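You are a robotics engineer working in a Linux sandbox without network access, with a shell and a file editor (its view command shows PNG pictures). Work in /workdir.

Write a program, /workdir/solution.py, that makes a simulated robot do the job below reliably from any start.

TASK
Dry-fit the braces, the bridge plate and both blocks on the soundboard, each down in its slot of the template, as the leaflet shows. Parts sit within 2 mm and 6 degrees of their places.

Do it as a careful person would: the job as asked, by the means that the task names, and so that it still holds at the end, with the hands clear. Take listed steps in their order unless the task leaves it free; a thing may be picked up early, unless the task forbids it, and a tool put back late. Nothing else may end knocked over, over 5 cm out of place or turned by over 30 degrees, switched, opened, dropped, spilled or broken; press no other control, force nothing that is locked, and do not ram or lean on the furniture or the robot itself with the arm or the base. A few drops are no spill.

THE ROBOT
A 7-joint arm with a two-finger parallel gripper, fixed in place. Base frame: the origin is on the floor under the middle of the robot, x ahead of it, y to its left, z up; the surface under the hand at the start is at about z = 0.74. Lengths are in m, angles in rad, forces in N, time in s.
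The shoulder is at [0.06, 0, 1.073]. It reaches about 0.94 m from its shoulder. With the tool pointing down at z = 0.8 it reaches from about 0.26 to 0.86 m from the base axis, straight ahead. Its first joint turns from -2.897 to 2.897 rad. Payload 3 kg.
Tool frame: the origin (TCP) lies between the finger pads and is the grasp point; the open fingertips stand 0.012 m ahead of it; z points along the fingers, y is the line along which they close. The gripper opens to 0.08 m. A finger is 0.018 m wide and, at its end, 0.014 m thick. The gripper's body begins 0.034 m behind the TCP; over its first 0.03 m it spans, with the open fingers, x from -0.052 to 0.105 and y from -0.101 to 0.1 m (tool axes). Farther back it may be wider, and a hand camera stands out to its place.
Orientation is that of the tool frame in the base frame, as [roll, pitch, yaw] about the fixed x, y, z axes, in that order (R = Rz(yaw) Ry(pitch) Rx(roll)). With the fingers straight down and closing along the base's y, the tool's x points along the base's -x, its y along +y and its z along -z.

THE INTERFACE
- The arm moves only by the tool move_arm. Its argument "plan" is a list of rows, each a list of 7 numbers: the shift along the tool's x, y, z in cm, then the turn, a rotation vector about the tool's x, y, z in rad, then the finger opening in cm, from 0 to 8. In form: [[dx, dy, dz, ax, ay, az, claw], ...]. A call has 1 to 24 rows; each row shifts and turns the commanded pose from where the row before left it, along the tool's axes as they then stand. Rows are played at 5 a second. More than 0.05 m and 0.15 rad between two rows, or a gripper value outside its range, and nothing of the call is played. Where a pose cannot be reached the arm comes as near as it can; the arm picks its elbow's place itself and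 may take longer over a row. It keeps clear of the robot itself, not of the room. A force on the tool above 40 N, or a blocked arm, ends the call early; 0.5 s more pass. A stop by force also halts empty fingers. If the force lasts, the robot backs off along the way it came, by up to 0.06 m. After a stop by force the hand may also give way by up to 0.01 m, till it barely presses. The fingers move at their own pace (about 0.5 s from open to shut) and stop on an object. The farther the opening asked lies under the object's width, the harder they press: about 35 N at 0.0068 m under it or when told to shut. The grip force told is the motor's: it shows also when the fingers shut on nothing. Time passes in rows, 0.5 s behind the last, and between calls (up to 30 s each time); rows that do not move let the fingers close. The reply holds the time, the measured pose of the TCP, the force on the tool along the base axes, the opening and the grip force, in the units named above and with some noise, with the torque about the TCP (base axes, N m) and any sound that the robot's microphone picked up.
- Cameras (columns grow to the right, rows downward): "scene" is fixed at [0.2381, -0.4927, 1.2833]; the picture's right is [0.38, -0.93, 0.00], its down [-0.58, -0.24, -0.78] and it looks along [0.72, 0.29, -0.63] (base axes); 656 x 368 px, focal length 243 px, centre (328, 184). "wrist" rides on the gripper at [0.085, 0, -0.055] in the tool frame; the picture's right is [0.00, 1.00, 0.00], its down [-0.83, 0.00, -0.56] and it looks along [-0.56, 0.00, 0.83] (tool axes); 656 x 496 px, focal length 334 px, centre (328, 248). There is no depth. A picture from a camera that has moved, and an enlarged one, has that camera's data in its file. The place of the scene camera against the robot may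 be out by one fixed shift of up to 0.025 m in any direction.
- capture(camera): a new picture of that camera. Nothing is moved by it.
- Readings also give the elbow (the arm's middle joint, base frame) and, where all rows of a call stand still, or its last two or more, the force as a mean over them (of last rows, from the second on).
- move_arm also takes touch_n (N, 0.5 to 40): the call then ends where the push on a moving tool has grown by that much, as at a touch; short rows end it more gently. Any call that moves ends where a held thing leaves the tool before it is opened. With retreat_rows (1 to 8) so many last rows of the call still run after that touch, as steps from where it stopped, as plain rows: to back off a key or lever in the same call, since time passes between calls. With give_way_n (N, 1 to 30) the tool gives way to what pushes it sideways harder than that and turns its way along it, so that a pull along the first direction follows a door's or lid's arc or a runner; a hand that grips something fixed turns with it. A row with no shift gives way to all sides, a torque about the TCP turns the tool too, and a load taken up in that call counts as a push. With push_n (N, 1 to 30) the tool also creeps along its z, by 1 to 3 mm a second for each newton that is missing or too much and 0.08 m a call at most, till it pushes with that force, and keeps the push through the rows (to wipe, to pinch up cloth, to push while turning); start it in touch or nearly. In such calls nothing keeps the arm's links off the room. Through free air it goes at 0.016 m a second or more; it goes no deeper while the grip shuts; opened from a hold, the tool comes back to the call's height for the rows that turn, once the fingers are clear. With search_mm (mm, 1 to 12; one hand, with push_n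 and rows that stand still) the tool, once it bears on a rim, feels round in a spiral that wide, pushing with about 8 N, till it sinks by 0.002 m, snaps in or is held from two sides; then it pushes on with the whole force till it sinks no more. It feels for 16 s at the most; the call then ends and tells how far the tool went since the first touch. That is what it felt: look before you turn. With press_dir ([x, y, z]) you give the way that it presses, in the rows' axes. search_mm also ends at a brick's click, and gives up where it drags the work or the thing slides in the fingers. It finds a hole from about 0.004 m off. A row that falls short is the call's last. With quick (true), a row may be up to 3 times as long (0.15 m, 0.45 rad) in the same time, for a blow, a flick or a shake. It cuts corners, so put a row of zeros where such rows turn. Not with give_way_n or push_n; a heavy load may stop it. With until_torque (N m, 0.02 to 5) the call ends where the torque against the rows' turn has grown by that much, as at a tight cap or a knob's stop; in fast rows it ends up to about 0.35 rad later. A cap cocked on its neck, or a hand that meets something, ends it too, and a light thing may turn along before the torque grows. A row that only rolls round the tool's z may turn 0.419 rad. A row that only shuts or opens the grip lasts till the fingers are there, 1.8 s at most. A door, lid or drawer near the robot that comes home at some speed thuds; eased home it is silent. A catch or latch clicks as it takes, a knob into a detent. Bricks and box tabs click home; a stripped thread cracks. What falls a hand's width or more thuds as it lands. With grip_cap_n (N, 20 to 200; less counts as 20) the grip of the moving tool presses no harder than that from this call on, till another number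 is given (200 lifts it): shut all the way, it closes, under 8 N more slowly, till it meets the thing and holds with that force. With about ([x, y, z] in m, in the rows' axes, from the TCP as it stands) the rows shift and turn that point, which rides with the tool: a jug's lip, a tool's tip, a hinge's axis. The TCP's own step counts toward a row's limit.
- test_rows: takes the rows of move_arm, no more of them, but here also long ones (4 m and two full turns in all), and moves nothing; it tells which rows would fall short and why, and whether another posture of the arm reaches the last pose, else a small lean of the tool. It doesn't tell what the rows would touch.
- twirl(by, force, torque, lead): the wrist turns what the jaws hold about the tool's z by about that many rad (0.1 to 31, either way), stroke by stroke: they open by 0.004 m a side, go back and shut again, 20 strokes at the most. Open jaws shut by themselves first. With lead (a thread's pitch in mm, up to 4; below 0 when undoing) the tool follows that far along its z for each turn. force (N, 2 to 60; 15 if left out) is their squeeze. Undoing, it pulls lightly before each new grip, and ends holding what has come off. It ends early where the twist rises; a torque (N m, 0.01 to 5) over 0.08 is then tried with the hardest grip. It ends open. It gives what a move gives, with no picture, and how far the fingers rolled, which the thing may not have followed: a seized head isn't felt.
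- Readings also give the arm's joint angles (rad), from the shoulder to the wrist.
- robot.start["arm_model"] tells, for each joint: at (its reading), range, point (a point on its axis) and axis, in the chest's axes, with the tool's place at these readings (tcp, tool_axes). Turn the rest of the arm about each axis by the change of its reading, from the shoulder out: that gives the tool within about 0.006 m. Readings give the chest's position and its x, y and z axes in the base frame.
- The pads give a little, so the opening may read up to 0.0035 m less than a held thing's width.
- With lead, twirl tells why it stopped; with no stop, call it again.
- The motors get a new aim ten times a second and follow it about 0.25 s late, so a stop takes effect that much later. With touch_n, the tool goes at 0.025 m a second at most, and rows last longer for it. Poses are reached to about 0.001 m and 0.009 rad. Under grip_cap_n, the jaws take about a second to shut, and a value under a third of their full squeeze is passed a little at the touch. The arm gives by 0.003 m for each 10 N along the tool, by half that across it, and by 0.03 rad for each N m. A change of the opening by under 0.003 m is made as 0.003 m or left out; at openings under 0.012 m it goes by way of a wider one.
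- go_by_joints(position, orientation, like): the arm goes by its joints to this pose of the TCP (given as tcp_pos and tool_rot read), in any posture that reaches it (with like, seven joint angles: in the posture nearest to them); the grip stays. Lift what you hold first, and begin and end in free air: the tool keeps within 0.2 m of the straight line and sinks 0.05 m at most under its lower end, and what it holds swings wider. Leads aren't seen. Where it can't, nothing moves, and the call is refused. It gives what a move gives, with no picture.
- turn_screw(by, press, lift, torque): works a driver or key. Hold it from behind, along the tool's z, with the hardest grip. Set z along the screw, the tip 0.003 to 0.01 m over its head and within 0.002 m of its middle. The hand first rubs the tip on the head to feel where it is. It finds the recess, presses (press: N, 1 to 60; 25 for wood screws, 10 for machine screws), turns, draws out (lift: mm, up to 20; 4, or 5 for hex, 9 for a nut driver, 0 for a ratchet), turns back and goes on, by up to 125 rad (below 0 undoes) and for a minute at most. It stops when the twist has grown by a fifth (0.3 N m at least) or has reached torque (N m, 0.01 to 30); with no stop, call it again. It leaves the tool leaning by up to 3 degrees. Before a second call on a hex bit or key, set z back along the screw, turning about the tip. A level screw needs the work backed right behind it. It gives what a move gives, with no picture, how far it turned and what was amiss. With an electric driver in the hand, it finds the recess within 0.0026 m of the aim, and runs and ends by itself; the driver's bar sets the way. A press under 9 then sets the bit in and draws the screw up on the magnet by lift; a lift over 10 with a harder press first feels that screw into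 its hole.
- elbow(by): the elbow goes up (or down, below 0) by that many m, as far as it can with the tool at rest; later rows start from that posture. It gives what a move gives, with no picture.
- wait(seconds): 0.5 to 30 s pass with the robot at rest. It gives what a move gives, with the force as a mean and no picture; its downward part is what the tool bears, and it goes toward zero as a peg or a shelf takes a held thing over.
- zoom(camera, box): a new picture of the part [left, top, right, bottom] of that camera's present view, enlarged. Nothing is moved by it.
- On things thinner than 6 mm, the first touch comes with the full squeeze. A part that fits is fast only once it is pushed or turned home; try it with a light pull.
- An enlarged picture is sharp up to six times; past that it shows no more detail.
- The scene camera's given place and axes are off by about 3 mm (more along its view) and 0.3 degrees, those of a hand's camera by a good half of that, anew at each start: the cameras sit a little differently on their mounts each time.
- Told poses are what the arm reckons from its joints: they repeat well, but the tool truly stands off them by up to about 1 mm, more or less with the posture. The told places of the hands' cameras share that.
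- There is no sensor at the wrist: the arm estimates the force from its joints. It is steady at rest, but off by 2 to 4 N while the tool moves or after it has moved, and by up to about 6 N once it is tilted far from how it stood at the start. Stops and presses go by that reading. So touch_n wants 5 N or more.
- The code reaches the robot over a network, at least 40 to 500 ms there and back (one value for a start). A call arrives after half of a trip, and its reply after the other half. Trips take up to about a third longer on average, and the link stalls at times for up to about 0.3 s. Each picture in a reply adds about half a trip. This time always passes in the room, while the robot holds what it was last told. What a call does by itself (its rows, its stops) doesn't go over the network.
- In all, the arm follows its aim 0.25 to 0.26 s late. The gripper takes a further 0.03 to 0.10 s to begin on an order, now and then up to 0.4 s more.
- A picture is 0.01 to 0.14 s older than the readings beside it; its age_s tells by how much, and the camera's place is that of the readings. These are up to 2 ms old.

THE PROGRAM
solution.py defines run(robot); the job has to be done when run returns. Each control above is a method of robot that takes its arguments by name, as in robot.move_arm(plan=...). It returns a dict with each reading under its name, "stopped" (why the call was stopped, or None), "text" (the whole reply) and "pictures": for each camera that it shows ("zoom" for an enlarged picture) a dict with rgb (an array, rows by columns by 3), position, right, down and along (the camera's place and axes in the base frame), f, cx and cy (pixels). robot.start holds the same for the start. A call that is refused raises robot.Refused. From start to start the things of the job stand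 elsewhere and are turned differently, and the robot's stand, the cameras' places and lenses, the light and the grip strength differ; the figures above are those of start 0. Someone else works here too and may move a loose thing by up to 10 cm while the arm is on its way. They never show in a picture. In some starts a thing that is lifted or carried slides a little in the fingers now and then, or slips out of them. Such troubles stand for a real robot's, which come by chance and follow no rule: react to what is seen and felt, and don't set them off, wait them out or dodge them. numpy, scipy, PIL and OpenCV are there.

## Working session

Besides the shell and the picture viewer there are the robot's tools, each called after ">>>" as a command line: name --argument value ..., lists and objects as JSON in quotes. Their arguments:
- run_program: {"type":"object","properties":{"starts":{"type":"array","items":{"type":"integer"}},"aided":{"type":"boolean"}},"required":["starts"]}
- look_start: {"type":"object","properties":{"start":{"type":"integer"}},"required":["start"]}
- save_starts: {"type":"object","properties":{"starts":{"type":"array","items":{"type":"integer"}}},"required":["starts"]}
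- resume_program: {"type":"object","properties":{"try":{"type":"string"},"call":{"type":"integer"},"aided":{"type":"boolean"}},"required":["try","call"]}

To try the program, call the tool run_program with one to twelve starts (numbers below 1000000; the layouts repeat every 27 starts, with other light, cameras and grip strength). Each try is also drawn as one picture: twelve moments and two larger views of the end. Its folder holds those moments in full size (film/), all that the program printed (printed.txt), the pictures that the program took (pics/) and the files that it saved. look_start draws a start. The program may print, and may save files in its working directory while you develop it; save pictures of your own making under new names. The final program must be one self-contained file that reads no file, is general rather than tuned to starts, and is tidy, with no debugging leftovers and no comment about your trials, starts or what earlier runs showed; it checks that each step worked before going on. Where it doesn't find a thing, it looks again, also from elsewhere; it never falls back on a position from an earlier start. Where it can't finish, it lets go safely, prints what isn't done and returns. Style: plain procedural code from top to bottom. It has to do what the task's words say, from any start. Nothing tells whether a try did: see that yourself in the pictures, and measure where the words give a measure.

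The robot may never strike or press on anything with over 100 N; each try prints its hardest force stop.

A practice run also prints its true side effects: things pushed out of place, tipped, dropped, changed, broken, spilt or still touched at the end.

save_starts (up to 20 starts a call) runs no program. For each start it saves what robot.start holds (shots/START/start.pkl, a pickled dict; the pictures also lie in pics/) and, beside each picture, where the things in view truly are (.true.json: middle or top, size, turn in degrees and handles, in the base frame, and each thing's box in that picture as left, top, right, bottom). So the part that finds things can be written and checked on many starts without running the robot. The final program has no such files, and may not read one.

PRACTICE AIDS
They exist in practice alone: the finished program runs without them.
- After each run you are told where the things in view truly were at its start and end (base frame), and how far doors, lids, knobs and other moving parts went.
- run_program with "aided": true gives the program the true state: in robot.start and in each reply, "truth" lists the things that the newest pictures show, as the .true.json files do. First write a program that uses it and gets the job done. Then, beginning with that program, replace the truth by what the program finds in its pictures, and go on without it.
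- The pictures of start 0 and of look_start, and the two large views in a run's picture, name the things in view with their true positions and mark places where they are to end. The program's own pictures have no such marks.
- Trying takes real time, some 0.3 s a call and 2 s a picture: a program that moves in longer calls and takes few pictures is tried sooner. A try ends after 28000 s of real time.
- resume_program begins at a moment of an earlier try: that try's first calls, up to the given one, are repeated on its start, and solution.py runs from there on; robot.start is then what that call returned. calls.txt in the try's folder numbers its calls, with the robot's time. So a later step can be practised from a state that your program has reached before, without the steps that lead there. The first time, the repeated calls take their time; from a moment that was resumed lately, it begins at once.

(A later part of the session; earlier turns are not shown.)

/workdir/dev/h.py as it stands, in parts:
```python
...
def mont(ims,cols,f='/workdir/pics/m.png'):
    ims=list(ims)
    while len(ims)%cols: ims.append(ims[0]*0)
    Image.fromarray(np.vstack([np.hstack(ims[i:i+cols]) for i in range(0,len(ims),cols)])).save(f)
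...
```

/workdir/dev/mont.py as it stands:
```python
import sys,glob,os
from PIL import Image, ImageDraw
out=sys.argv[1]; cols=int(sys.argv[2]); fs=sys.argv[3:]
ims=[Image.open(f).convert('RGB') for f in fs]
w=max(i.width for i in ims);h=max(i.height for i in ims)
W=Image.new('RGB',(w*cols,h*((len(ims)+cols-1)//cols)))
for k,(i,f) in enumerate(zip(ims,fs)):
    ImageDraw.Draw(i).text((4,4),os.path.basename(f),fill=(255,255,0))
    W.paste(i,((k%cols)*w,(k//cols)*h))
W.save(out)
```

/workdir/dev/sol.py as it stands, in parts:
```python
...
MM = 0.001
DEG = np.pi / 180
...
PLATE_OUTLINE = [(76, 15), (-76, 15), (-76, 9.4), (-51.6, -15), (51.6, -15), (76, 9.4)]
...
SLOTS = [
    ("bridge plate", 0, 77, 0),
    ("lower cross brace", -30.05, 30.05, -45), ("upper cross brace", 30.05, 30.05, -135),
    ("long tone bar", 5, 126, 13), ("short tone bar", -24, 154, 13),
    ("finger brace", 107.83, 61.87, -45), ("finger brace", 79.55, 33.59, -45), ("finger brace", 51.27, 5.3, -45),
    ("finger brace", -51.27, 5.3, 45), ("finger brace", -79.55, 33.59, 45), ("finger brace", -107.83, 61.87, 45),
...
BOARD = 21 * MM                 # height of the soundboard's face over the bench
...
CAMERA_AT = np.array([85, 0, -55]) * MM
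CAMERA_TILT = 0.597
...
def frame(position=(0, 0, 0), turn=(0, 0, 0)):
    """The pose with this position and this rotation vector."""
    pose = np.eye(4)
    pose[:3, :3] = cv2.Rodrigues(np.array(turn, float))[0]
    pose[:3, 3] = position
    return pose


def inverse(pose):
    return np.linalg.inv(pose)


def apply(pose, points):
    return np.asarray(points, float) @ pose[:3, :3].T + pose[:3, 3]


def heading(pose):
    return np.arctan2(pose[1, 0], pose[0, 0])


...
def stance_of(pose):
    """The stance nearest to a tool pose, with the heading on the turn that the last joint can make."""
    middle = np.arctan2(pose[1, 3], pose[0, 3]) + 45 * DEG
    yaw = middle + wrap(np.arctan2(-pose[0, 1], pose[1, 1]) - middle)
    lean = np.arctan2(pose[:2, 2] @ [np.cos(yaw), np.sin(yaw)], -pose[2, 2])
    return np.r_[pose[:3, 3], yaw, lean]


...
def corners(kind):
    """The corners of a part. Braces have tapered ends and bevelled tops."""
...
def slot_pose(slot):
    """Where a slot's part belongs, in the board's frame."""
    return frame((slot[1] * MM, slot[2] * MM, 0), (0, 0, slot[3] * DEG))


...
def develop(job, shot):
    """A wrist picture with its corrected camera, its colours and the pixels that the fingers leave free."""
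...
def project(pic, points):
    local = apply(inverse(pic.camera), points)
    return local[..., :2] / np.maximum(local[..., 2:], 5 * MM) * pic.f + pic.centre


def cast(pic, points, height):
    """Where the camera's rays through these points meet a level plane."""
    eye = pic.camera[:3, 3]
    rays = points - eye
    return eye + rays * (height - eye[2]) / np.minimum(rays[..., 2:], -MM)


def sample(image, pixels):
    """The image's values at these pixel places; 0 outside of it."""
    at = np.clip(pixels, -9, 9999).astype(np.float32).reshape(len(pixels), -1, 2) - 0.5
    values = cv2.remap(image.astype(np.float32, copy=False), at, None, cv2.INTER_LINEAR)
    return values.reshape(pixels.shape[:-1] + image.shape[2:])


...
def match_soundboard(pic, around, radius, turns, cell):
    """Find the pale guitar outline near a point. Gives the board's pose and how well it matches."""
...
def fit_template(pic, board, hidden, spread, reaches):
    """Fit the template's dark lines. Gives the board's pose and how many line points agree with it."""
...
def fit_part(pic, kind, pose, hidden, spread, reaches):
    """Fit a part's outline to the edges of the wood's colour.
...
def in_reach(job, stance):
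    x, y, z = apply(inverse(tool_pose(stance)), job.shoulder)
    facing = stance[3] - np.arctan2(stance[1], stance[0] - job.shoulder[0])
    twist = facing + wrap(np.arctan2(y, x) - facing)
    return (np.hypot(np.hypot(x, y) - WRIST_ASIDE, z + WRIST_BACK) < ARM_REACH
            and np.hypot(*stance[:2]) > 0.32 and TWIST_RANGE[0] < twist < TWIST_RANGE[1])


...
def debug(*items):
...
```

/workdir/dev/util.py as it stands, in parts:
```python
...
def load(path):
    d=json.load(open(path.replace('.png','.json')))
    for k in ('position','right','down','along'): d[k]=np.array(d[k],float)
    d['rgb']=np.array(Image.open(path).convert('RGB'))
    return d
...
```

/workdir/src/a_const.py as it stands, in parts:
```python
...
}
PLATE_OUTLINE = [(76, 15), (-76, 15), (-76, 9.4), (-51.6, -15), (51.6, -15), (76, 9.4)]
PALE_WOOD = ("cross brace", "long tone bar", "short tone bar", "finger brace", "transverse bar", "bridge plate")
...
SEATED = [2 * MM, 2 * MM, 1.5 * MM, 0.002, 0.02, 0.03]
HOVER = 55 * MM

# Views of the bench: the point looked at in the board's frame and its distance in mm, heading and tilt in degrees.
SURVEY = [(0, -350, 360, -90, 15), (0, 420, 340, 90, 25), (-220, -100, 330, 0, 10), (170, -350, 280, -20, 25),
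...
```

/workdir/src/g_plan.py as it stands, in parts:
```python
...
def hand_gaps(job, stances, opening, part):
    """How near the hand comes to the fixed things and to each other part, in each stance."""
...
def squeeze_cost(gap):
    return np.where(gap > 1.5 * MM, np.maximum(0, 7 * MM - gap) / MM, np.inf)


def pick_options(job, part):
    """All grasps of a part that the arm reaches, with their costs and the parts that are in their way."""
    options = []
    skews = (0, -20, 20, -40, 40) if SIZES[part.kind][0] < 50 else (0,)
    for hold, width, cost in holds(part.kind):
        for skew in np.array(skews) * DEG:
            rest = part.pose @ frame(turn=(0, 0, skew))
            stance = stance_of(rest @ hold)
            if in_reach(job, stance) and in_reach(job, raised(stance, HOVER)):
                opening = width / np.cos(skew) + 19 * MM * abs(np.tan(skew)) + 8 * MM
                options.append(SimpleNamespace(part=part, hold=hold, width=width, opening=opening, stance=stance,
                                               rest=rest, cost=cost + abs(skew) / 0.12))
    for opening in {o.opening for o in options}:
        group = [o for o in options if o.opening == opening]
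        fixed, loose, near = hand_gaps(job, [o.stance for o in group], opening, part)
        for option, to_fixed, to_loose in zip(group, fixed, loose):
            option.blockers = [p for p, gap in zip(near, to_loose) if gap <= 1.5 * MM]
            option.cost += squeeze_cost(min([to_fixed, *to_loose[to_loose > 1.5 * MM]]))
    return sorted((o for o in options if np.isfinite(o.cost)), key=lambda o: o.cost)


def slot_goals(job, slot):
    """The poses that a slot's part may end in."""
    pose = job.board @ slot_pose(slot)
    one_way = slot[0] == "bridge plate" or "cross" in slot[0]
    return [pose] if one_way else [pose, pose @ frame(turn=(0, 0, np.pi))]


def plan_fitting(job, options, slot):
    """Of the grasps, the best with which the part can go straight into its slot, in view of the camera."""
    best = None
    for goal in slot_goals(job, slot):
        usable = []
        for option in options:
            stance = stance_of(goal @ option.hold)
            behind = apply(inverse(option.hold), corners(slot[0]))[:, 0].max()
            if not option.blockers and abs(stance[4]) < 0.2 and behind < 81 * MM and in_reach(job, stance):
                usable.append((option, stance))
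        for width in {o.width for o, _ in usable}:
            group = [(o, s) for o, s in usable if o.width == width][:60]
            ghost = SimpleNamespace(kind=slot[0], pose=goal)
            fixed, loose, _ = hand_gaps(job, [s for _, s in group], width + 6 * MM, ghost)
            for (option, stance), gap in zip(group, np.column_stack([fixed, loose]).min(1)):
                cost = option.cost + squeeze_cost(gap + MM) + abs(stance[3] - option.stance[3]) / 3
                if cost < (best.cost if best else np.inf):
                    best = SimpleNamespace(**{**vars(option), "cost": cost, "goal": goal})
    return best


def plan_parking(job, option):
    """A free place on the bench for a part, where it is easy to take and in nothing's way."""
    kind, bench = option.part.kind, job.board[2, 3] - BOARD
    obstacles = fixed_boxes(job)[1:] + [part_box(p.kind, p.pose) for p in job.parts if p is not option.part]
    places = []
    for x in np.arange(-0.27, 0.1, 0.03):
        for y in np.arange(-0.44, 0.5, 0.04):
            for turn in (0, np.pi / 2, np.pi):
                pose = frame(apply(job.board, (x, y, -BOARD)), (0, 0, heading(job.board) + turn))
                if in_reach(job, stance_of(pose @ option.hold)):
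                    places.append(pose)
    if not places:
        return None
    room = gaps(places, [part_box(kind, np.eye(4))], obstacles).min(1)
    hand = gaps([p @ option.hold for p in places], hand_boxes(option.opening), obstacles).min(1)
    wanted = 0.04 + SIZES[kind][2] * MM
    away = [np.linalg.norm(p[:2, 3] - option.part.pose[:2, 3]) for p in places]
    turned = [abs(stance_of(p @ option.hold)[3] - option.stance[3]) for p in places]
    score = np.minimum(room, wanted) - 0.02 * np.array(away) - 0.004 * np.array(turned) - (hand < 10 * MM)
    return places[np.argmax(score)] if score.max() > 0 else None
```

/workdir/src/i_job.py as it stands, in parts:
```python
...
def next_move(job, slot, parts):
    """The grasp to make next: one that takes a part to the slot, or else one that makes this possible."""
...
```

```bash
cd /workdir && cat src/h_hand.py src/i_job.py dev/x_debug.py dev/h.py dev/build.py
```

```text
# ---------------------------------------------------------------- picking and placing

def holding(job, width):
    return -4 * MM < job.opening - width < 2 * MM


def pick(job, option):
    """Go down from above a part, grip it and lift it."""
    part, stance = option.part, option.stance
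    if not (move(job, [raised(stance, 20 * MM)], 10 * MM, touch_n=8) and move(job, [stance], 2 * MM, touch_n=8)):
        move(job, [raised(job.stance, HOVER)])
        return False
    set_claw(job, 0)
    if not holding(job, option.width):
        set_claw(job, min(0.08, max(option.opening, job.opening + 6 * MM)))
        move(job, [raised(job.stance, HOVER)])
        return False
    job.held, job.grip = part, inverse(job.tool) @ option.rest
    if part.kind == "bridge plate" and job.riser is None:
        job.riser = part.pose
    return move(job, [raised(stance, 25 * MM)], 8 * MM) and holding(job, option.width)


def locate_held(job, pic):
    """Measure how the part lies in the fingers. Tells whether it was found."""
    part, nothing = job.held, np.zeros_like(pic.free)
    for spread, reaches in ((IN_HAND, [3, 2, 1, 1]), (SLID, [20, 12, 8, 4, 2, 1, 1])):
        pose, _, agree = fit_part(pic, part.kind, job.tool @ job.grip, nothing, spread, np.array(reaches) * MM)
        if agree > 0.7 and ("block" in part.kind or end_signs(pic, part.kind, pose, nothing).min() >= 0):
            debug("held", inverse(job.tool @ job.grip) @ pose, agree)
            job.grip = inverse(job.tool) @ pose
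            return True
    debug("held not found", inverse(job.tool @ job.grip) @ pose, agree)
    return False


def seen_board(job, pic):
    """The board's pose as this picture shows it."""
    bodies = [apply(job.tool @ job.grip, corners(p.kind)) if p is job.held else body(p) for p in job.parts]
    hidden = cover(pic, bodies, 1)
    board, count = fit_template(pic, job.board, hidden, [MM] * 3 + [0.002] * 3, [2.5 * MM, 1.5 * MM, MM])
    debug("board", inverse(job.board) @ board, count)
    return board


def let_go(job, width):
    """Open the fingers a little and rise straight up."""
    set_claw(job, min(0.08, width + 6 * MM))
    job.held = None
    move(job, [raised(job.stance, 45 * MM)], 10 * MM)


def insert(job, option):
    """Bring the held part over its slot, aim it by sight and lower it till it bears on the soundboard."""
    part, in_board = option.part, inverse(job.board) @ option.goal
    plate = part.kind == "bridge plate"
    for _ in range(4):
        above = raised(stance_of(option.goal @ inverse(job.grip)), 19 * MM)
        if not (travel(job, above) and holding(job, option.width)):
            return False
        pic = snap(job)
        locate_held(job, pic)
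        goal = seen_board(job, pic) @ in_board
        stance = stance_of(goal @ inverse(job.grip))
        if np.linalg.norm(raised(stance, 19 * MM)[:3] - above[:3]) > 5 * MM:
            continue
        move(job, [raised(stance, 16 * MM)], 1.5 * MM)
        move(job, [raised(stance, -4 * MM)], MM, touch_n=8)
        short = job.tool[2, 3] - stance[2]
        debug("down", inverse(goal) @ job.tool @ job.grip, short / MM)
        if short < (5 if plate else 1.6) * MM:
            move(job, [raised(job.stance, 0.6 * MM)])
            part.pose = option.goal
            let_go(job, option.width)
            return True
    return False


def park(job, option):
    """Set the held part down on a free place of the bench."""
    part, place = option.part, plan_parking(job, option)
    if place is None:
        return False
    stance = stance_of(place @ inverse(job.grip))
    if not (travel(job, raised(stance, 15 * MM)) and holding(job, option.width)):
        return False
    move(job, [raised(stance, -8 * MM)], MM, touch_n=6)
    move(job, [raised(job.stance, 0.5 * MM)])
    part.pose = place
    let_go(job, option.width)
    return True


def sits_in_slot(job, pic, part, goal):
    """Whether the picture shows the part down in its slot."""
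    board = seen_board(job, pic)
    goal = board @ inverse(job.board) @ goal
    hidden = cover(pic, [body(p) for p in job.parts if p is not part], 1)
    pose, share, agree = fit_part(pic, part.kind, goal, hidden, SEATED, [3 * MM, 2 * MM, MM, MM])
    off = np.linalg.norm(apply(pose, corners(part.kind)) - apply(goal, corners(part.kind)), axis=1).max()
    debug("seated", inverse(goal) @ pose, off / MM, share, agree)
    return True


# ---------------------------------------------------------------- the job

def candidates(job, kind):
    """The loose parts that are, or may be, of a kind."""
    return [p for p in job.parts if p.slot is None and p.kind in (kind, kind.replace("lower ", "").replace("upper ", ""))]


def all_known(job):
    found = [p.kind[-11:] for p in job.parts]
    wanted = [slot[0][-11:] for slot in SLOTS]
    return all(found.count(kind) >= wanted.count(kind) for kind in wanted)


def survey(job):
    """Look over the bench, from one place after another, till every part is known."""
    for x, y, distance, yaw, tilt in SURVEY:
        if all_known(job):
            break
        point = apply(job.board, (x * MM, y * MM, -BOARD))
        update_parts(job, look_at(job, point, distance * MM, heading(job.board) + yaw * DEG, tilt * DEG))


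def read_notch(job, part):
    """Look at a cross brace from the side to tell which of the two it is and where its notch lies."""
    across = wrap(2 * heading(part.pose) + np.pi - 90 * DEG) / 2 + 45 * DEG
    for yaw, tilt in ((across, 35), (across, 48), (across + np.pi, 40)):
        pic = look_at(job, part.pose[:3, 3], 0.22, yaw, tilt * DEG)
        update_parts(job, pic)
        for other in candidates(job, "cross brace"):
            sight = apply(inverse(other.pose), pic.camera[:3, 3])
            found = notch_side(pic, other) if other.seen is pic and abs(sight[1]) > 0.4 * sight[2] else None
            if found:
                other.kind, other.pose = found[0], other.pose @ frame(turn=(0, 0, np.pi * (found[1] < 0)))
        if part.kind != "cross brace" or not any(p is part for p in job.parts):
            return


def next_move(job, slot, parts):
    """The grasp to make next: one that takes a part to the slot, or else one that makes this possible."""
    options = [pick_options(job, part) for part in parts]
    plans = [plan for plan in (plan_fitting(job, o, slot) for o in options) if plan]
    if plans:
        return min(plans, key=lambda plan: plan.cost)
    options = sum(options, [])
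    for _ in range(3):
        options = [o for o in options if all(p.slot is None for p in o.blockers)]
        if not options:
            break
        option = min(options, key=lambda o: o.cost + 6 * len(o.blockers))
        if not option.blockers:
            option.goal = None
            return option
        options = pick_options(job, option.blockers[0])
    return None


def fill(job, slot):
    """Put the right part into a slot. Tells whether it sits there."""
    option = None
    for _ in range(12):
        if not all_known(job):
            survey(job)
        for part in candidates(job, "cross brace")[:1] * ("cross" in slot[0]):
            read_notch(job, part)
        option = next_move(job, slot, [p for p in candidates(job, slot[0]) if p.kind == slot[0]])
        if option is None:
            debug("no plan")
            return False
        debug("plan", option.part.kind, option.hold, option.cost, option.goal is not None)
        job.claw = float(option.opening)
        above = raised(option.stance, HOVER)
        if not travel(job, above):
            debug("travel failed")
            continue
        pic = snap(job)
        update_parts(job, pic)
        part = option.part
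        if part.seen is not pic:
            debug("not confirmed")
            job.parts = [p for p in job.parts if p is not part]
            continue
        option = next_move(job, slot, [part] if part.kind == slot[0] else candidates(job, slot[0]))
        if option is None or option.part is not part or np.linalg.norm(raised(option.stance, HOVER) - above) > 0.1:
            debug("replanned")
            continue
        job.claw = float(option.opening)
        if not pick(job, option):
            debug("pick failed", job.opening)
            return False
        if option.goal is None:
            if not park(job, option):
                return False
        elif insert(job, option):
            part.slot = slot
            set_claw(job, 0.07)
            return sits_in_slot(job, snap(job), part, option.goal)
        else:
            return False
    return False


def run(robot):
    job = new_job(robot)
    if not (find_board(job) and calibrate(job)):
        print("Nothing is fitted: the template was not found.")
        return
    for slot in SLOTS:
        debug("slot", slot)
        if not fill(job, slot):
            debug("FAILED")
            snap(job)
            break
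    if not job.held:
        look_at(job, job.board[:3, 3], 0.3, heading(job.board), 0.2)


def debug(*items):
    out = []
    for it in items:
        if isinstance(it, np.ndarray) and it.shape == (4, 4):
            out.append("[%s | %s]" % (" ".join("%.1f" % v for v in it[:3, 3] * 1000), " ".join("%.1f" % v for v in Rotation.from_matrix(it[:3, :3]).as_rotvec() / DEG)))
        elif isinstance(it, float):
            out.append("%.2f" % it)
        else:
            out.append(str(it))
    print(*out)


import pickle, copy
_snap, _log = snap, []
def snap(job):
    pic = _snap(job)
    _log.append(dict(told=pic.told, tool=job.tool, opening=job.opening, mount=job.mount, white=job.white, board=job.board, riser=job.riser, grip=job.grip,
                     parts=[dict(kind=p.kind, pose=p.pose, slot=p.slot, held=p is job.held) for p in job.parts]))
    pickle.dump(_log, open("log.pkl", "wb"))
    print("pic", len(_log) - 1, end=" ")
    return pic
from sol import *
import pickle,time,json,glob
from PIL import Image
np.set_printoptions(precision=1,suppress=True,linewidth=200)
def truth(s):
    T=[]
    for f in glob.glob(f'/workdir/shots/{s%27}/pics/*.true.json')+glob.glob(f'/workdir/runs/01[12]_start{s%27}/pics/*.true.json'):
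        for t in json.load(open(f))['things']:
            m=np.array(t['centre'])
            if not any(np.linalg.norm(m-u[1])<0.005 for u in T): T.append((t['name'],m,t['yaw']))
    return T
def draw(pic,parts,k=1):
    im=cv2.resize(np.clip(pic.rgb,0,255).astype(np.uint8),None,fx=k,fy=k,interpolation=cv2.INTER_CUBIC)
    for p in parts:
        uv=project(pic,body(p))*k-0.5; h=cv2.convexHull(np.int32(np.clip(uv,-3000,3000)*8))
        cv2.polylines(im,[h],True,(0,255,255),1,cv2.LINE_AA,3)
        cv2.putText(im,p.kind[:6],tuple(np.int32(np.clip(uv.mean(0),-99,3000)+(8,-8))),0,0.35,(255,0,255),1)
    return im
def mont(ims,cols,f='/workdir/pics/m.png'):
    ims=list(ims)
    while len(ims)%cols: ims.append(ims[0]*0)
    Image.fromarray(np.vstack([np.hstack(ims[i:i+cols]) for i in range(0,len(ims),cols)])).save(f)
def replay(run,i):
    run=glob.glob(f'/workdir/runs/{run}')[0]
    L=pickle.load(open(run+'/log.pkl','rb'))[i]
    for f in sorted(glob.glob(run+'/pics/*_wrist.json'))[1:][i:]:
        shot=json.load(open(f))
        if np.linalg.norm(np.array(shot['position'])-L['told'][:3,3])<1.5e-4: break
    shot['rgb']=np.array(Image.open(f.replace('.json','.png')).convert('RGB'))
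    job=SimpleNamespace(**L); job.parts=[SimpleNamespace(seen=None,**p) for p in L['parts']]
    job.held=next((p for p in job.parts if p.held),None); job.shoulder=np.array([0.06,0,1.073])
    return job,develop(job,shot)
import glob,sys
src=''.join(open(f).read() for f in sorted(glob.glob('/workdir/src/[a-y]_*.py')))
open('/workdir/dev/sol.py','w').write(src+open('/workdir/dev/x_debug.py').read())
if len(sys.argv)>1:
    extra=''.join(open(f).read() for f in sys.argv[1:] if f!='-')
    open('/workdir/solution.py','w').write(src+extra)
print(len(src.splitlines()),'lines')
```

View /workdir/start0/pics/000_wrist.png

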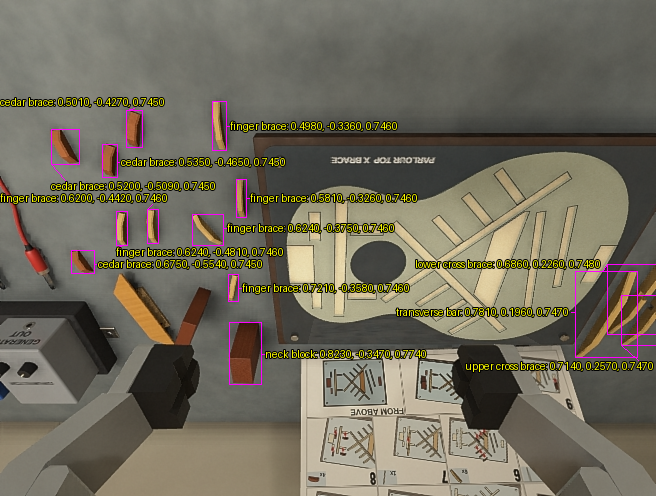

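```bash
cd /workdir && ls runs/013_start0 runs/013_start0/pics && cat runs/013_start0/printed.txt && cat runs/013_start0/calls.txt | cut -c1-200 | head -90; python3 - <<'E'
import json,glob
for f in glob.glob('shots/0/pics/*.true.json'):
    for t in json.load(open(f))['things']: print(t)
E
```

```text
runs/013_start0:
calls.txt
film
film.png
pics
printed.txt
solution.py

runs/013_start0/pics:
000_scene.json
000_scene.png
000_wrist.json
000_wrist.png
009_wrist.json
009_wrist.png
012_wrist.json
012_wrist.png
014_wrist.json
014_wrist.png
017_wrist.json
017_wrist.png
021_wrist.json
021_wrist.png
025_wrist.json
025_wrist.png
027_wrist.json
027_wrist.png
042_wrist.json
042_wrist.png
050_wrist.json
050_wrist.png
058_wrist.json
058_wrist.png
061_wrist.json
061_wrist.png
063_wrist.json
063_wrist.png
068_wrist.json
068_wrist.png
072_wrist.json
072_wrist.png
074_wrist.json
074_wrist.png
077_wrist.json
077_wrist.png
081_wrist.json
081_wrist.png
085_wrist.json
085_wrist.png
087_wrist.json
087_wrist.png
090_wrist.json
090_wrist.png
093_wrist.json
093_wrist.png
097_wrist.json
097_wrist.png
100_wrist.json
100_wrist.png
102_wrist.json
102_wrist.png
106_wrist.json
106_wrist.png
109_wrist.json
109_wrist.png
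112_wrist.json
112_wrist.png
114_wrist.json
114_wrist.png
121_wrist.json
121_wrist.png
126_wrist.json
126_wrist.png
130_wrist.json
130_wrist.png
135_wrist.json
135_wrist.png
138_wrist.json
138_wrist.png
slot ('bridge plate', 0, 77, 0)
plan bridge plate [-44.9 0.0 14.1 | 0.0 156.0 0.0] 3.85 False
replanned
plan bridge plate [-36.0 0.0 14.4 | 0.0 150.0 0.0] 4.28 False
plan bridge plate [-0.0 0.0 11.5 | 0.0 180.0 0.0] 0.52 True
held [-0.2 -0.8 -0.3 | 0.0 0.9 -0.2] 0.95
board [0.1 -0.2 0.1 | 0.1 0.0 0.0] 424
down [0.1 -0.1 2.3 | -0.1 -0.0 -0.2] 2.33
board [0.2 -0.0 0.0 | 0.1 -0.0 -0.0] 564
seated [-1.5 0.4 1.1 | 0.0 3.3 0.1] 5.60 1.00 0.97
slot ('lower cross brace', -30.05, 30.05, -45)
plan lower cross brace [-48.0 0.0 16.8 | 0.0 180.0 0.0] 9.67 True
not confirmed
plan lower cross brace [-48.0 0.0 16.8 | 0.0 180.0 0.0] 9.92 True
not confirmed
plan lower cross brace [-48.0 0.0 16.8 | 0.0 180.0 0.0] 10.09 True
not confirmed
plan lower cross brace [-48.0 0.0 16.8 | 0.0 180.0 0.0] 10.21 True
not confirmed
plan lower cross brace [-48.0 0.0 16.8 | 0.0 180.0 0.0] 10.28 True
held [0.8 -0.2 0.7 | 0.0 0.2 0.1] 0.98
board [0.0 0.1 -0.1 | 0.1 -0.0 -0.0] 373
down [-0.1 -0.2 2.3 | -0.5 0.1 -0.1] 2.45
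held [-0.0 0.2 0.6 | -0.0 0.1 0.2] 0.96
board [0.1 0.0 -0.0 | 0.1 -0.0 -0.0] 353
down [0.5 -0.3 3.4 | -0.3 -0.3 0.1] 3.16
held [-0.1 0.0 0.3 | -0.0 0.0 0.0] 0.97
board [-0.1 -0.0 -0.1 | 0.1 -0.0 -0.0] 345
down [-0.1 0.2 3.5 | -0.5 0.1 -0.2] 3.60
held [-0.2 -0.0 0.1 | -0.0 -0.0 0.1] 0.96
board [-0.2 -0.0 -0.2 | 0.1 -0.0 -0.0] 347
down [0.3 -0.2 3.8 | -0.4 -0.0 0.2] 3.80
FAILED
1 4.6 s move_arm
2 6.1 s move_arm
3 9.2 s move_arm
4 10.4 s wait
5 11.4 s move_arm
6 15.4 s move_arm
7 15.5 s capture
8 19.5 s move_arm
9 19.6 s capture
10 23.6 s move_arm
11 23.7 s capture
12 27.6 s move_arm
13 27.7 s capture
14 35.0 s move_arm
15 36.4 s move_arm
16 36.5 s capture
17 43.7 s move_arm
18 45.6 s move_arm
19 45.7 s capture
20 48.0 s move_arm
21 48.1 s capture
22 50.9 s move_arm
23 53.5 s move_arm
24 54.5 s move_arm
25 55.9 s move_arm
26 60.9 s move_arm
27 65.0 s move_arm
28 65.8 s move_arm
29 66.8 s move_arm
30 68.5 s move_arm
31 71.4 s move_arm
32 71.6 s capture
33 74.8 s move_arm
34 77.4 s move_arm
35 78.4 s move_arm
36 79.8 s move_arm
37 84.2 s move_arm
38 84.3 s capture
39 85.4 s move_arm
40 89.7 s move_arm
41 90.5 s move_arm
42 91.5 s move_arm
43 93.1 s move_arm
44 94.1 s move_arm
45 94.3 s capture
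46 98.0 s move_arm
47 98.2 s capture
48 103.2 s move_arm
49 103.3 s capture
50 109.9 s move_arm
51 111.1 s move_arm
52 111.2 s capture
53 117.2 s move_arm
54 118.6 s move_arm
55 118.7 s capture
56 121.8 s move_arm
57 122.0 s capture
58 127.5 s move_arm
59 127.6 s capture
60 133.8 s move_arm
61 135.2 s move_arm
62 135.3 s capture
63 141.5 s move_arm
64 142.9 s move_arm
65 143.0 s capture
66 146.2 s move_arm
67 146.3 s capture
68 151.8 s move_arm
69 151.9 s capture
70 158.3 s move_arm
71 159.7 s move_arm
72 159.8 s capture
73 165.9 s move_arm
74 167.4 s move_arm
75 167.5 s capture
76 170.5 s move_arm
77 170.6 s capture
78 176.2 s move_arm
79 176.4 s capture
80 182.5 s move_arm
81 183.9 s move_arm
82 184.0 s capture
83 190.0 s move_arm
84 191.4 s move_arm
85 191.5 s capture
86 194.7 s move_arm
87 194.9 s capture
88 200.2 s move_arm
89 200.3 s capture
90 203.7 s move_arm
{'name': 'lower cross brace', 'centre': [0.686, 0.226, 0.748], 'size': [0.255, 0.008, 0.015], 'yaw': -2.0, 'tilt': 0, 'foot_top_z': [0.74, 0.755], 'box': [607, 264, 656, 334]}
{'name': 'upper cross brace', 'centre': [0.714, 0.257, 0.747], 'size': [0.255, 0.008, 0.015], 'yaw': 0.0, 'tilt': 0, 'foot_top_z': [0.74, 0.755], 'box': [621, 295, 656, 345]}
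{'name': 'transverse bar', 'centre': [0.781, 0.196, 0.747], 'size': [0.18, 0.011, 0.015], 'yaw': 1.0, 'tilt': 0, 'foot_top_z': [0.74, 0.755], 'box': [575, 271, 637, 357]}
{'name': 'long tone bar', 'centre': [0.578, 0.323, 0.746], 'size': [0.165, 0.007, 0.013], 'yaw': 7.0, 'tilt': 0, 'foot_top_z': [0.74, 0.753]}
{'name': 'short tone bar', 'centre': [0.559, 0.387, 0.746], 'size': [0.12, 0.007, 0.013], 'yaw': -23.0, 'tilt': 0, 'foot_top_z': [0.74, 0.753]}
{'name': 'finger brace', 'centre': [0.581, -0.326, 0.746], 'size': [0.048, 0.007, 0.012], 'yaw': -5.0, 'tilt': 0, 'foot_top_z': [0.74, 0.752], 'box': [236, 179, 246, 217]}
{'name': 'finger brace', 'centre': [0.721, -0.358, 0.746], 'size': [0.048, 0.007, 0.012], 'yaw': -16.0, 'tilt': 0, 'foot_top_z': [0.74, 0.752], 'box': [228, 274, 238, 301]}
{'name': 'finger brace', 'centre': [0.498, -0.336, 0.746], 'size': [0.048, 0.007, 0.012], 'yaw': -3.0, 'tilt': 0, 'foot_top_z': [0.74, 0.752], 'box': [212, 101, 226, 150]}
{'name': 'finger brace', 'centre': [0.624, -0.375, 0.746], 'size': [0.048, 0.007, 0.012], 'yaw': 30.0, 'tilt': 0, 'foot_top_z': [0.74, 0.752], 'box': [192, 214, 223, 245]}
{'name': 'finger brace', 'centre': [0.624, -0.481, 0.746], 'size': [0.048, 0.007, 0.012], 'yaw': -17.0, 'tilt': 0, 'foot_top_z': [0.74, 0.752], 'box': [116, 211, 127, 245]}
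{'name': 'finger brace', 'centre': [0.62, -0.442, 0.746], 'size': [0.048, 0.007, 0.012], 'yaw': -11.0, 'tilt': 0, 'foot_top_z': [0.74, 0.752], 'box': [147, 209, 158, 243]}
{'name': 'cedar brace', 'centre': [0.501, -0.427, 0.745], 'size': [0.036, 0.01, 0.011], 'yaw': -21.0, 'tilt': 0, 'foot_top_z': [0.74, 0.751], 'box': [126, 110, 142, 147]}
{'name': 'cedar brace', 'centre': [0.535, -0.465, 0.745], 'size': [0.036, 0.01, 0.011], 'yaw': -22.0, 'tilt': 0, 'foot_top_z': [0.74, 0.751], 'box': [102, 144, 117, 177]}
{'name': 'cedar brace', 'centre': [0.52, -0.509, 0.745], 'size': [0.036, 0.01, 0.011], 'yaw': 7.0, 'tilt': 0, 'foot_top_z': [0.74, 0.751], 'box': [51, 129, 79, 164]}
{'name': 'cedar brace', 'centre': [0.675, -0.554, 0.745], 'size': [0.036, 0.01, 0.011], 'yaw': 10.0, 'tilt': 0, 'foot_top_z': [0.74, 0.751], 'box': [71, 250, 94, 273]}
{'name': 'neck block', 'centre': [0.823, -0.347, 0.774], 'size': [0.03, 0.058, 0.068], 'yaw': -93.0, 'tilt': 0, 'foot_top_z': [0.74, 0.808], 'box': [229, 322, 261, 384]}
{'name': 'lower cross brace', 'centre': [0.686, 0.226, 0.748], 'size': [0.255, 0.008, 0.015], 'yaw': -2.0, 'tilt': 0, 'foot_top_z': [0.74, 0.755], 'box': [156, 160, 215, 200]}
{'name': 'upper cross brace', 'centre': [0.714, 0.257, 0.747], 'size': [0.255, 0.008, 0.015], 'yaw': 0.0, 'tilt': 0, 'foot_top_z': [0.74, 0.755], 'box': [158, 157, 208, 192]}
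{'name': 'transverse bar', 'centre': [0.781, 0.196, 0.747], 'size': [0.18, 0.011, 0.015], 'yaw': 1.0, 'tilt': 0, 'foot_top_z': [0.74, 0.755], 'box': [195, 154, 231, 179]}
{'name': 'long tone bar', 'centre': [0.578, 0.323, 0.746], 'size': [0.165, 0.007, 0.013], 'yaw': 7.0, 'tilt': 0, 'foot_top_z': [0.74, 0.753], 'box': [120, 174, 162, 205]}
{'name': 'short tone bar', 'centre': [0.559, 0.387, 0.746], 'size': [0.12, 0.007, 0.013], 'yaw': -23.0, 'tilt': 0, 'foot_top_z': [0.74, 0.753], 'box': [103, 179, 145, 196]}
{'name': 'finger brace', 'centre': [0.581, -0.326, 0.746], 'size': [0.048, 0.007, 0.012], 'yaw': -5.0, 'tilt': 0, 'foot_top_z': [0.74, 0.752], 'box': [309, 241, 320, 255]}
{'name': 'finger brace', 'centre': [0.721, -0.358, 0.746], 'size': [0.048, 0.007, 0.012], 'yaw': -16.0, 'tilt': 0, 'foot_top_z': [0.74, 0.752], 'box': [338, 211, 349, 221]}
{'name': 'finger brace', 'centre': [0.498, -0.336, 0.746], 'size': [0.048, 0.007, 0.012], 'yaw': -3.0, 'tilt': 0, 'foot_top_z': [0.74, 0.752], 'box': [298, 267, 310, 285]}
{'name': 'finger brace', 'centre': [0.624, -0.375, 0.746], 'size': [0.048, 0.007, 0.012], 'yaw': 30.0, 'tilt': 0, 'foot_top_z': [0.74, 0.752], 'box': [335, 234, 341, 249]}
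{'name': 'finger brace', 'centre': [0.624, -0.481, 0.746], 'size': [0.048, 0.007, 0.012], 'yaw': -17.0, 'tilt': 0, 'foot_top_z': [0.74, 0.752], 'box': [370, 248, 382, 262]}
{'name': 'finger brace', 'centre': [0.62, -0.442, 0.746], 'size': [0.048, 0.007, 0.012], 'yaw': -11.0, 'tilt': 0, 'foot_top_z': [0.74, 0.752], 'box': [356, 244, 366, 258]}
{'name': 'cedar brace', 'centre': [0.501, -0.427, 0.745], 'size': [0.036, 0.01, 0.011], 'yaw': -21.0, 'tilt': 0, 'foot_top_z': [0.74, 0.751], 'box': [333, 282, 347, 296]}
{'name': 'cedar brace', 'centre': [0.535, -0.465, 0.745], 'size': [0.036, 0.01, 0.011], 'yaw': -22.0, 'tilt': 0, 'foot_top_z': [0.74, 0.751], 'box': [354, 275, 367, 289]}
{'name': 'cedar brace', 'centre': [0.52, -0.509, 0.745], 'size': [0.036, 0.01, 0.011], 'yaw': 7.0, 'tilt': 0, 'foot_top_z': [0.74, 0.751], 'box': [374, 287, 380, 304]}
{'name': 'cedar brace', 'centre': [0.675, -0.554, 0.745], 'size': [0.036, 0.01, 0.011], 'yaw': 10.0, 'tilt': 0, 'foot_top_z': [0.74, 0.751], 'box': [406, 242, 411, 255]}
{'name': 'neck block', 'centre': [0.823, -0.347, 0.774], 'size': [0.03, 0.058, 0.068], 'yaw': -93.0, 'tilt': 0, 'foot_top_z': [0.74, 0.808], 'box': [343, 173, 360, 201]}
```

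```bash
cd /workdir && python3 - <<'E'
import json,glob
seen=set()
for f in sorted(glob.glob('shots/*/pics/*.true.json')+glob.glob('runs/*/pics/*.true.json')):
    for t in json.load(open(f))['things']:
        if 'plate' in t['name']:
            k=(f.split('/')[1],str(t['centre']))
            if k not in seen:
                seen.add(k); print(f,t)
E
ls runs/013_start0/film
```

```text
shots/13/pics/000_scene.true.json {'name': 'bridge plate', 'centre': [0.802, -0.479, 0.755], 'size': [0.03, 0.152, 0.003], 'yaw': -80.0, 'tilt': 0, 'foot_top_z': [0.753, 0.756], 'box': [303, 196, 311, 216]}
shots/19/pics/000_scene.true.json {'name': 'bridge plate', 'centre': [0.762, -0.476, 0.755], 'size': [0.03, 0.152, 0.003], 'yaw': -103.0, 'tilt': 0, 'foot_top_z': [0.753, 0.756], 'box': [337, 180, 352, 204]}
shots/6/pics/000_scene.true.json {'name': 'bridge plate', 'centre': [0.775, -0.49, 0.755], 'size': [0.03, 0.152, 0.003], 'yaw': -86.0, 'tilt': 0, 'foot_top_z': [0.753, 0.756], 'box': [365, 193, 378, 225]}
00_0s.png
01_20s.png
02_35s.png
03_56s.png
04_77s.png
05_90s.png
06_110s.png
07_128s.png
08_152s.png
09_183s.png
10_206s.png
11_237s.png
```

```bash
cd /workdir && python3 dev/mont.py pics/m.png 2 runs/013_start0/pics/025_wrist.png runs/013_start0/pics/042_wrist.png runs/013_start0/pics/050_wrist.png runs/013_start0/pics/058_wrist.png && echo ok
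```

```text
ok
```

View /workdir/pics/m.png

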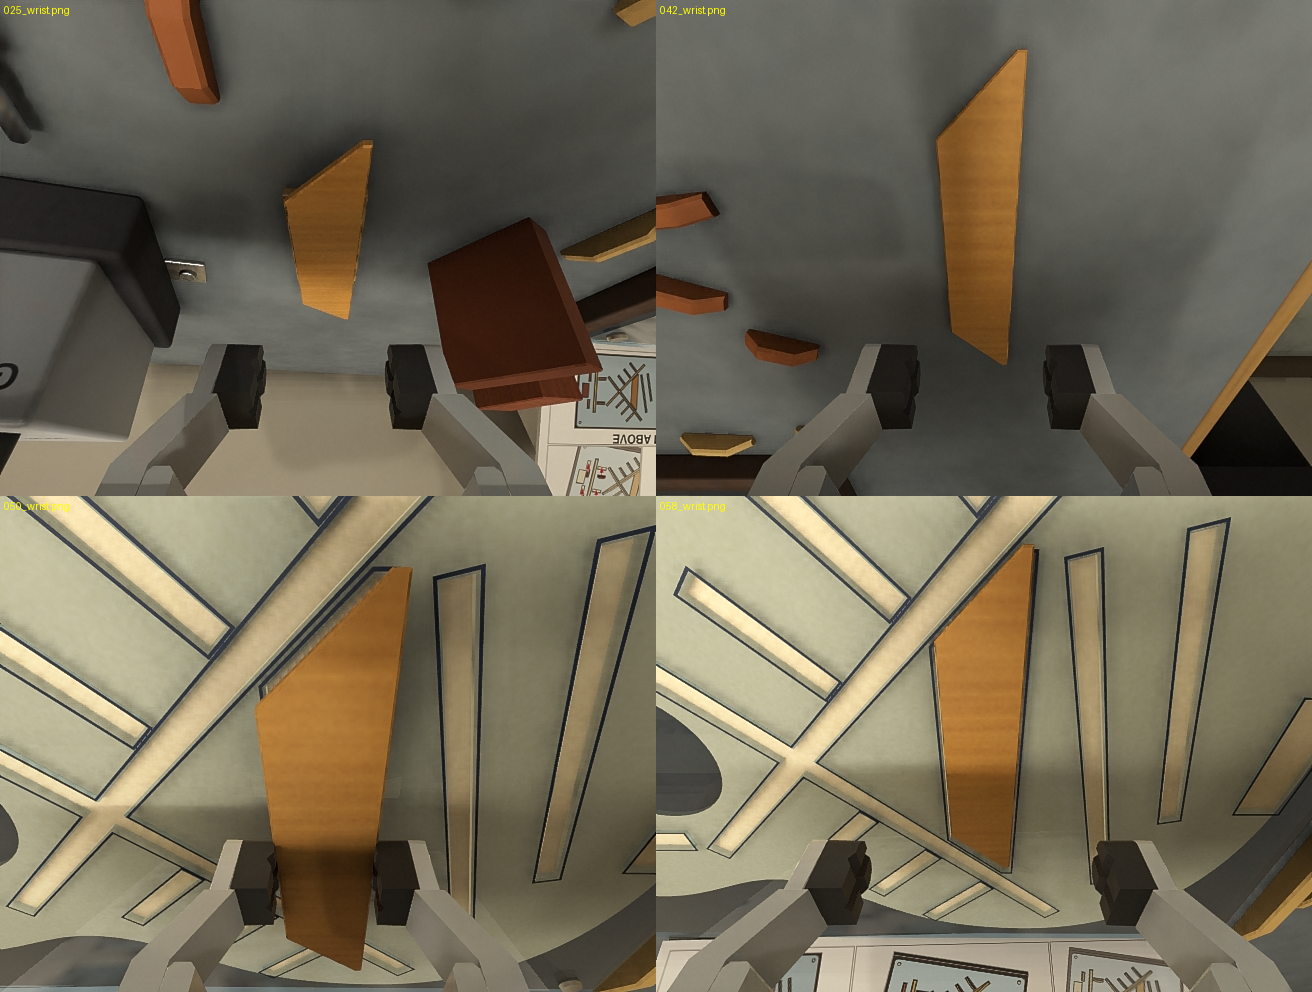

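```bash
cd /workdir && python3 dev/build.py && cat > dev/t_plate.py <<'E'
from h import *
def load(run,n):
    f=f'/workdir/runs/{run}/pics/{n:03d}_wrist.json'
    shot=json.load(open(f)); shot['rgb']=np.array(Image.open(f.replace('.json','.png')).convert('RGB')); return shot
run='013_start0'
job=SimpleNamespace(mount=np.eye(4),white=np.ones(3,np.float32),parts=[],held=None,opening=0.08)
def dev(n,op=0.08):
    s=load(run,n); 
    told=frame(s['position']); told[:3,:3]=np.column_stack([s['right'],s['down'],s['along']])
    camtool=frame(CAMERA_AT); camtool[:3,:3]=np.column_stack([[0,1,0],[-np.cos(CAMERA_TILT),0,-np.sin(CAMERA_TILT)],[-np.sin(CAMERA_TILT),0,np.cos(CAMERA_TILT)]])
    job.tool=told@inverse(camtool); job.opening=op
    return develop(job,s)
pic=dev(0)
board, score = match_soundboard(pic, np.array([0.6, 0, 0.74 + BOARD]), 0.35, np.arange(60) * 6 * DEG, 6 * MM)
board, score = match_soundboard(pic, board[:3, 3], 0.02, heading(board) + np.arange(-5, 6) * DEG, 2 * MM)
board, count = fit_template(pic, board, ~pic.free, [5 * MM] * 3 + [0.005, 0.005, 0.02], [3 * MM, 2 * MM, MM, MM])
job.board=frame((*board[:2,3],0.761),(0,0,heading(board)))
views=[]
for n in (9,12,14):
    pic=dev(n)
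    board, count = fit_template(pic, job.board, ~pic.free, [5 * MM] * 3 + [0.01] * 3, [4 * MM, 3 * MM, 2 * MM, MM, MM])
    views.append((pic.told, inverse(pic.camera) @ board)); print(count)
marks = np.array([(x, y, 0) for x in (-0.06, 0.06) for y in (-0.06, 0.06)])
def misfit(x):
    places = apply(job.board @ frame((*x[6:8], 0), (0, 0, x[8])), marks)
    errors = [apply(told @ frame(x[:3], x[3:6]) @ seen, marks) - places for told, seen in views]
    return np.r_[np.ravel(errors) / (0.5 * MM), x[:3] / (3 * MM), x[3:6] / 0.004]
x = least_squares(misfit, np.zeros(9)).x
job.mount, job.board = frame(x[:3], x[3:6]), job.board @ frame((*x[6:8], 0), (0, 0, x[8]))
print(x*1000)
ims=[]
def top(pic,pose,z,k=8):
    xs,ys=np.meshgrid(np.arange(-88,88,1/k),np.arange(-24,24,1/k))
    P=apply(pose,np.dstack([xs,ys,0*xs+z])*MM)
    im=np.clip(sample(pic.rgb,project(pic,P)),0,255).astype(np.uint8).copy()
    o=(np.array(PLATE_OUTLINE)+(88,24))*k
    cv2.polylines(im,[np.int32(o*8)],True,(0,255,255),1,cv2.LINE_AA,3)
    return im
pic=dev(42,0.038)
c=cast(pic,apply(pic.camera,np.array([(325-328)/pic.f,(255-248)/pic.f,1.])),0.743)
print(c, heading(job.tool)/DEG)
pose=frame((*c[:2],0.74),(0,0,heading(job.tool)+np.pi))
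best=None
for dy in (0,np.pi):
  for dx in (-20,-10,0,10,20):
    p,sh,ag=fit_part(pic,'bridge plate',pose@frame((dx*MM,0,0),(0,0,dy)),~pic.free,[0.01,0.01,1e-5,1e-5,1e-5,0.1],[0.01,0.006,0.003,0.001])
    if best is None or ag>best[0]: best=(ag,p)
debug(best[0],best[1])
ims.append(top(pic,best[1],3))
sp=job.board@slot_pose(SLOTS[0])
for n in (9,12,14):
    pic=dev(n); b,_=fit_template(pic, job.board, ~pic.free, [MM] * 3 + [0.002] * 3, [2.5 * MM, 1.5 * MM, MM])
    if n!=14: ims.append(top(pic,b@slot_pose(SLOTS[0]),3))
pic=dev(58,0.07); b,_=fit_template(pic, job.board, ~pic.free, [MM] * 3 + [0.002] * 3, [2.5 * MM, 1.5 * MM, MM])
ims.append(top(pic,b@slot_pose(SLOTS[0]),3))
mont(ims,1)
E
cd dev && python3 t_plate.py
```

```text
1017 lines
859
978
855
[ 0.6 -0.7 -0.4 -0.9 -1.7 -1.3  0.1 -0.4  0.3]
[ 0.4 -0.5  0.7] -89.83096259150938
0.95 [395.2 -484.6 740.0 | -0.0 0.0 90.1]
```

View /workdir/pics/m.png

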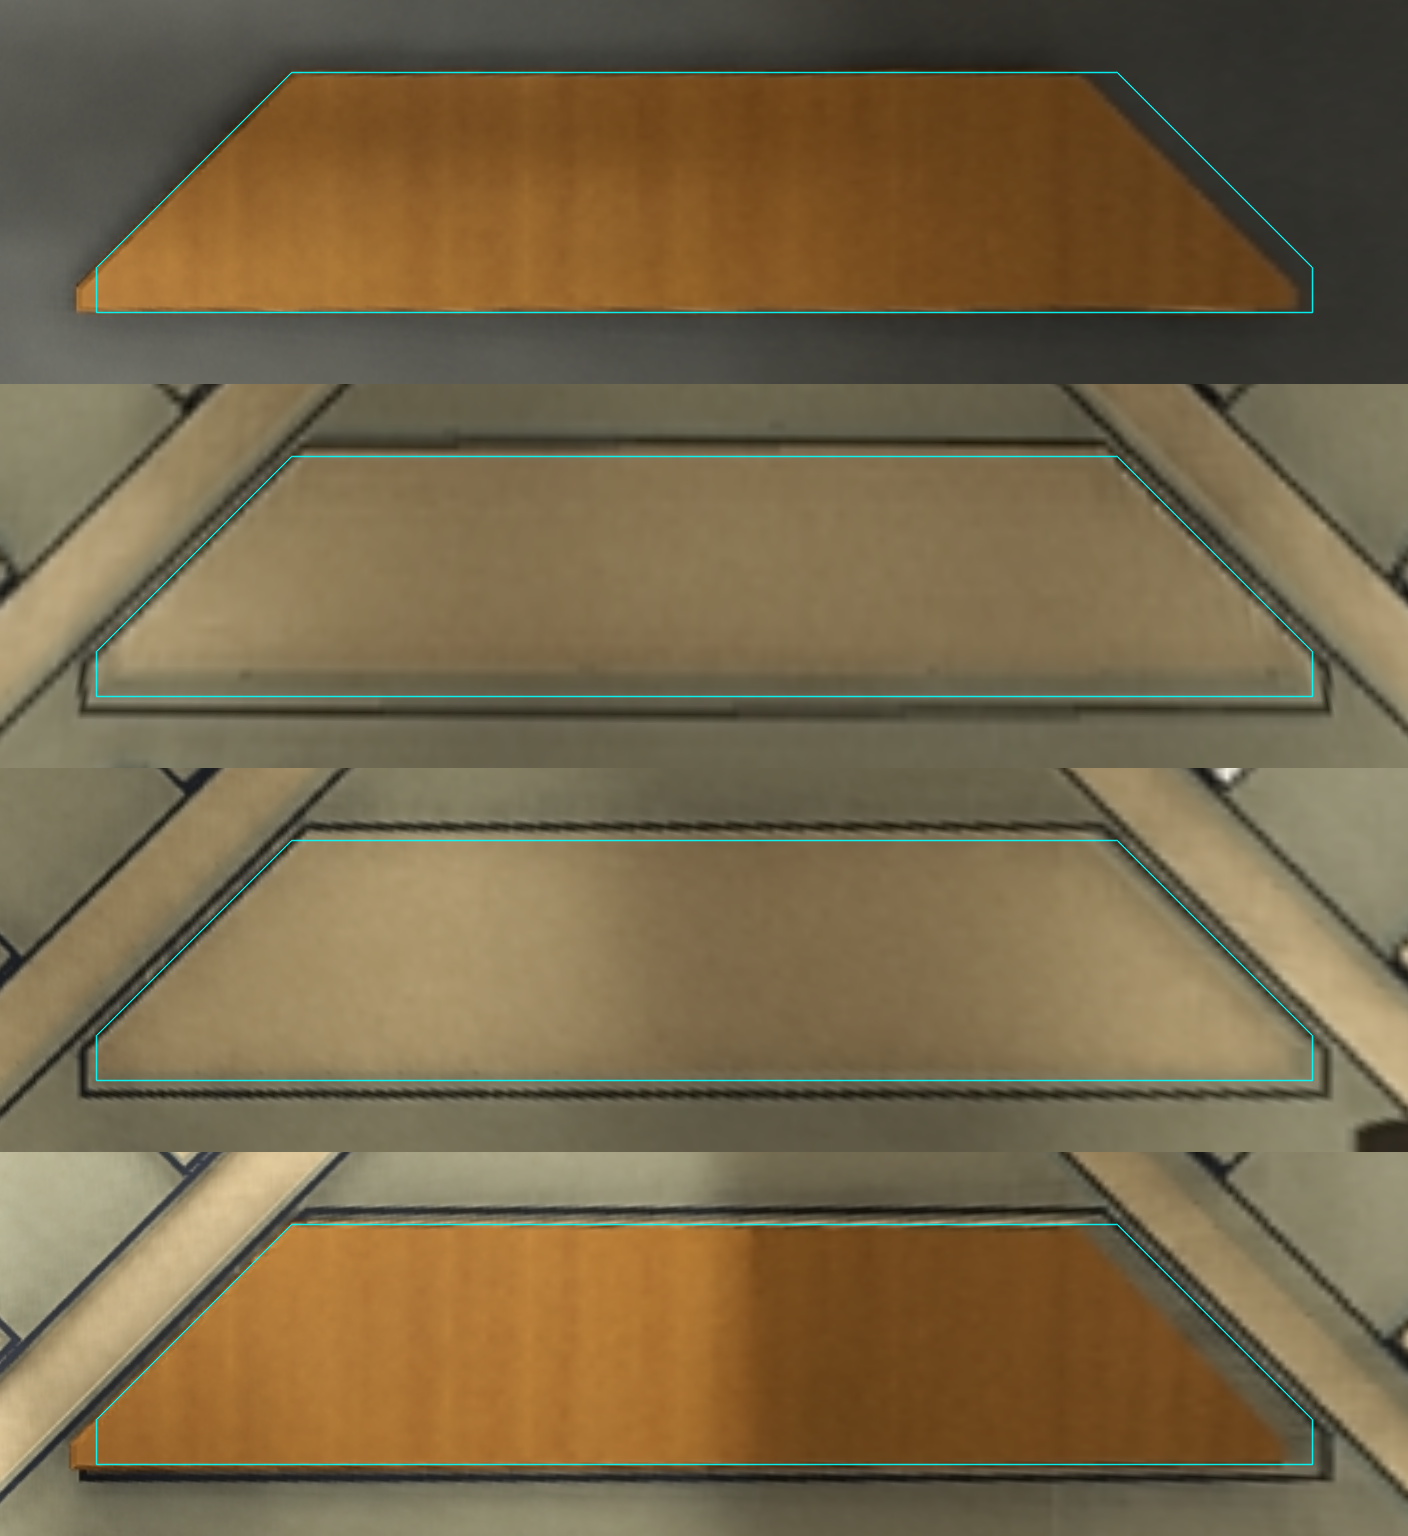

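```bash
cd /workdir && python3 - <<'E'
import re
p='src/a_const.py'; s=open(p).read()
s=s.replace("[(76, 15), (-76, 15), (-76, 9.4), (-51.6, -15), (51.6, -15), (76, 9.4)]","[(76, 15), (-76, 15), (-76, 12), (-49, -15), (49, -15), (76, 12)]")
open(p,'w').write(s)

p='src/g_plan.py'; s=open(p).read()
a=s.index("def plan_fitting"); b=s.index("def plan_parking")
s=s[:a]+'''def plan_fitting(job, options, slot):
    """Give each grasp the goal to which it can take its part straight away, if any, and add the cost of that."""
    extra = np.full(len(options), np.inf)
    for goal in slot_goals(job, slot):
        stances = [stance_of(goal @ option.hold) for option in options]
        usable = [i for i, stance in enumerate(stances) if abs(stance[4]) < 0.2 and in_reach(job, stance)
                  and apply(inverse(options[i].hold), corners(slot[0]))[:, 0].max() < IN_VIEW]
        for width in {options[i].width for i in usable}:
            group = [i for i in usable if options[i].width == width][:80]
            ghost = SimpleNamespace(kind=slot[0], pose=goal)
            fixed, loose, _ = hand_gaps(job, [stances[i] for i in group], width + 6 * MM, ghost)
            for i, gap in zip(group, np.column_stack([fixed, loose]).min(1)):
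                cost = squeeze_cost(gap + MM) + abs(stances[i][3] - options[i].stance[3]) / 3
                if cost < extra[i]:
                    extra[i], options[i].goal = cost, goal
    for option, cost in zip(options, extra):
        option.cost += cost if option.goal is not None else 30 if slot[0] == "bridge plate" else 12


'''+s[b:]
s=s.replace("rest=rest, cost=cost + abs(skew) / 0.12))","rest=rest, goal=None, cost=cost + abs(skew) / 0.12))")
open(p,'w').write(s)

p='src/a_const.py'; s=open(p).read()
s=s.replace("HOVER = 55 * MM\n","HOVER = 55 * MM\nIN_VIEW = 81 * MM       # the camera sees the end of a held part up to this far behind the fingers\n")
open(p,'w').write(s)

p='src/i_job.py'; s=open(p).read()
a=s.index("def next_move"); b=s.index("def fill")
s=s[:a]+'''def next_move(job, slot, parts):
    """The grasp to make next: one that takes a part to the slot, or else one that makes this possible."""
    options = [option for part in parts for option in pick_options(job, part)]
    plan_fitting(job, options, slot)
    for _ in range(4):
        options = [o for o in options if all(p.slot is None for p in o.blockers)]
        if not options:
            break
        option = min(options, key=lambda o: o.cost + 14 * len(o.blockers))
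        if not option.blockers:
            return option
        options = pick_options(job, option.blockers[0])
    return None


'''+s[b:]
open(p,'w').write(s)
E
python3 dev/build.py dev/x_debug.py
```

```text
1012 lines
```

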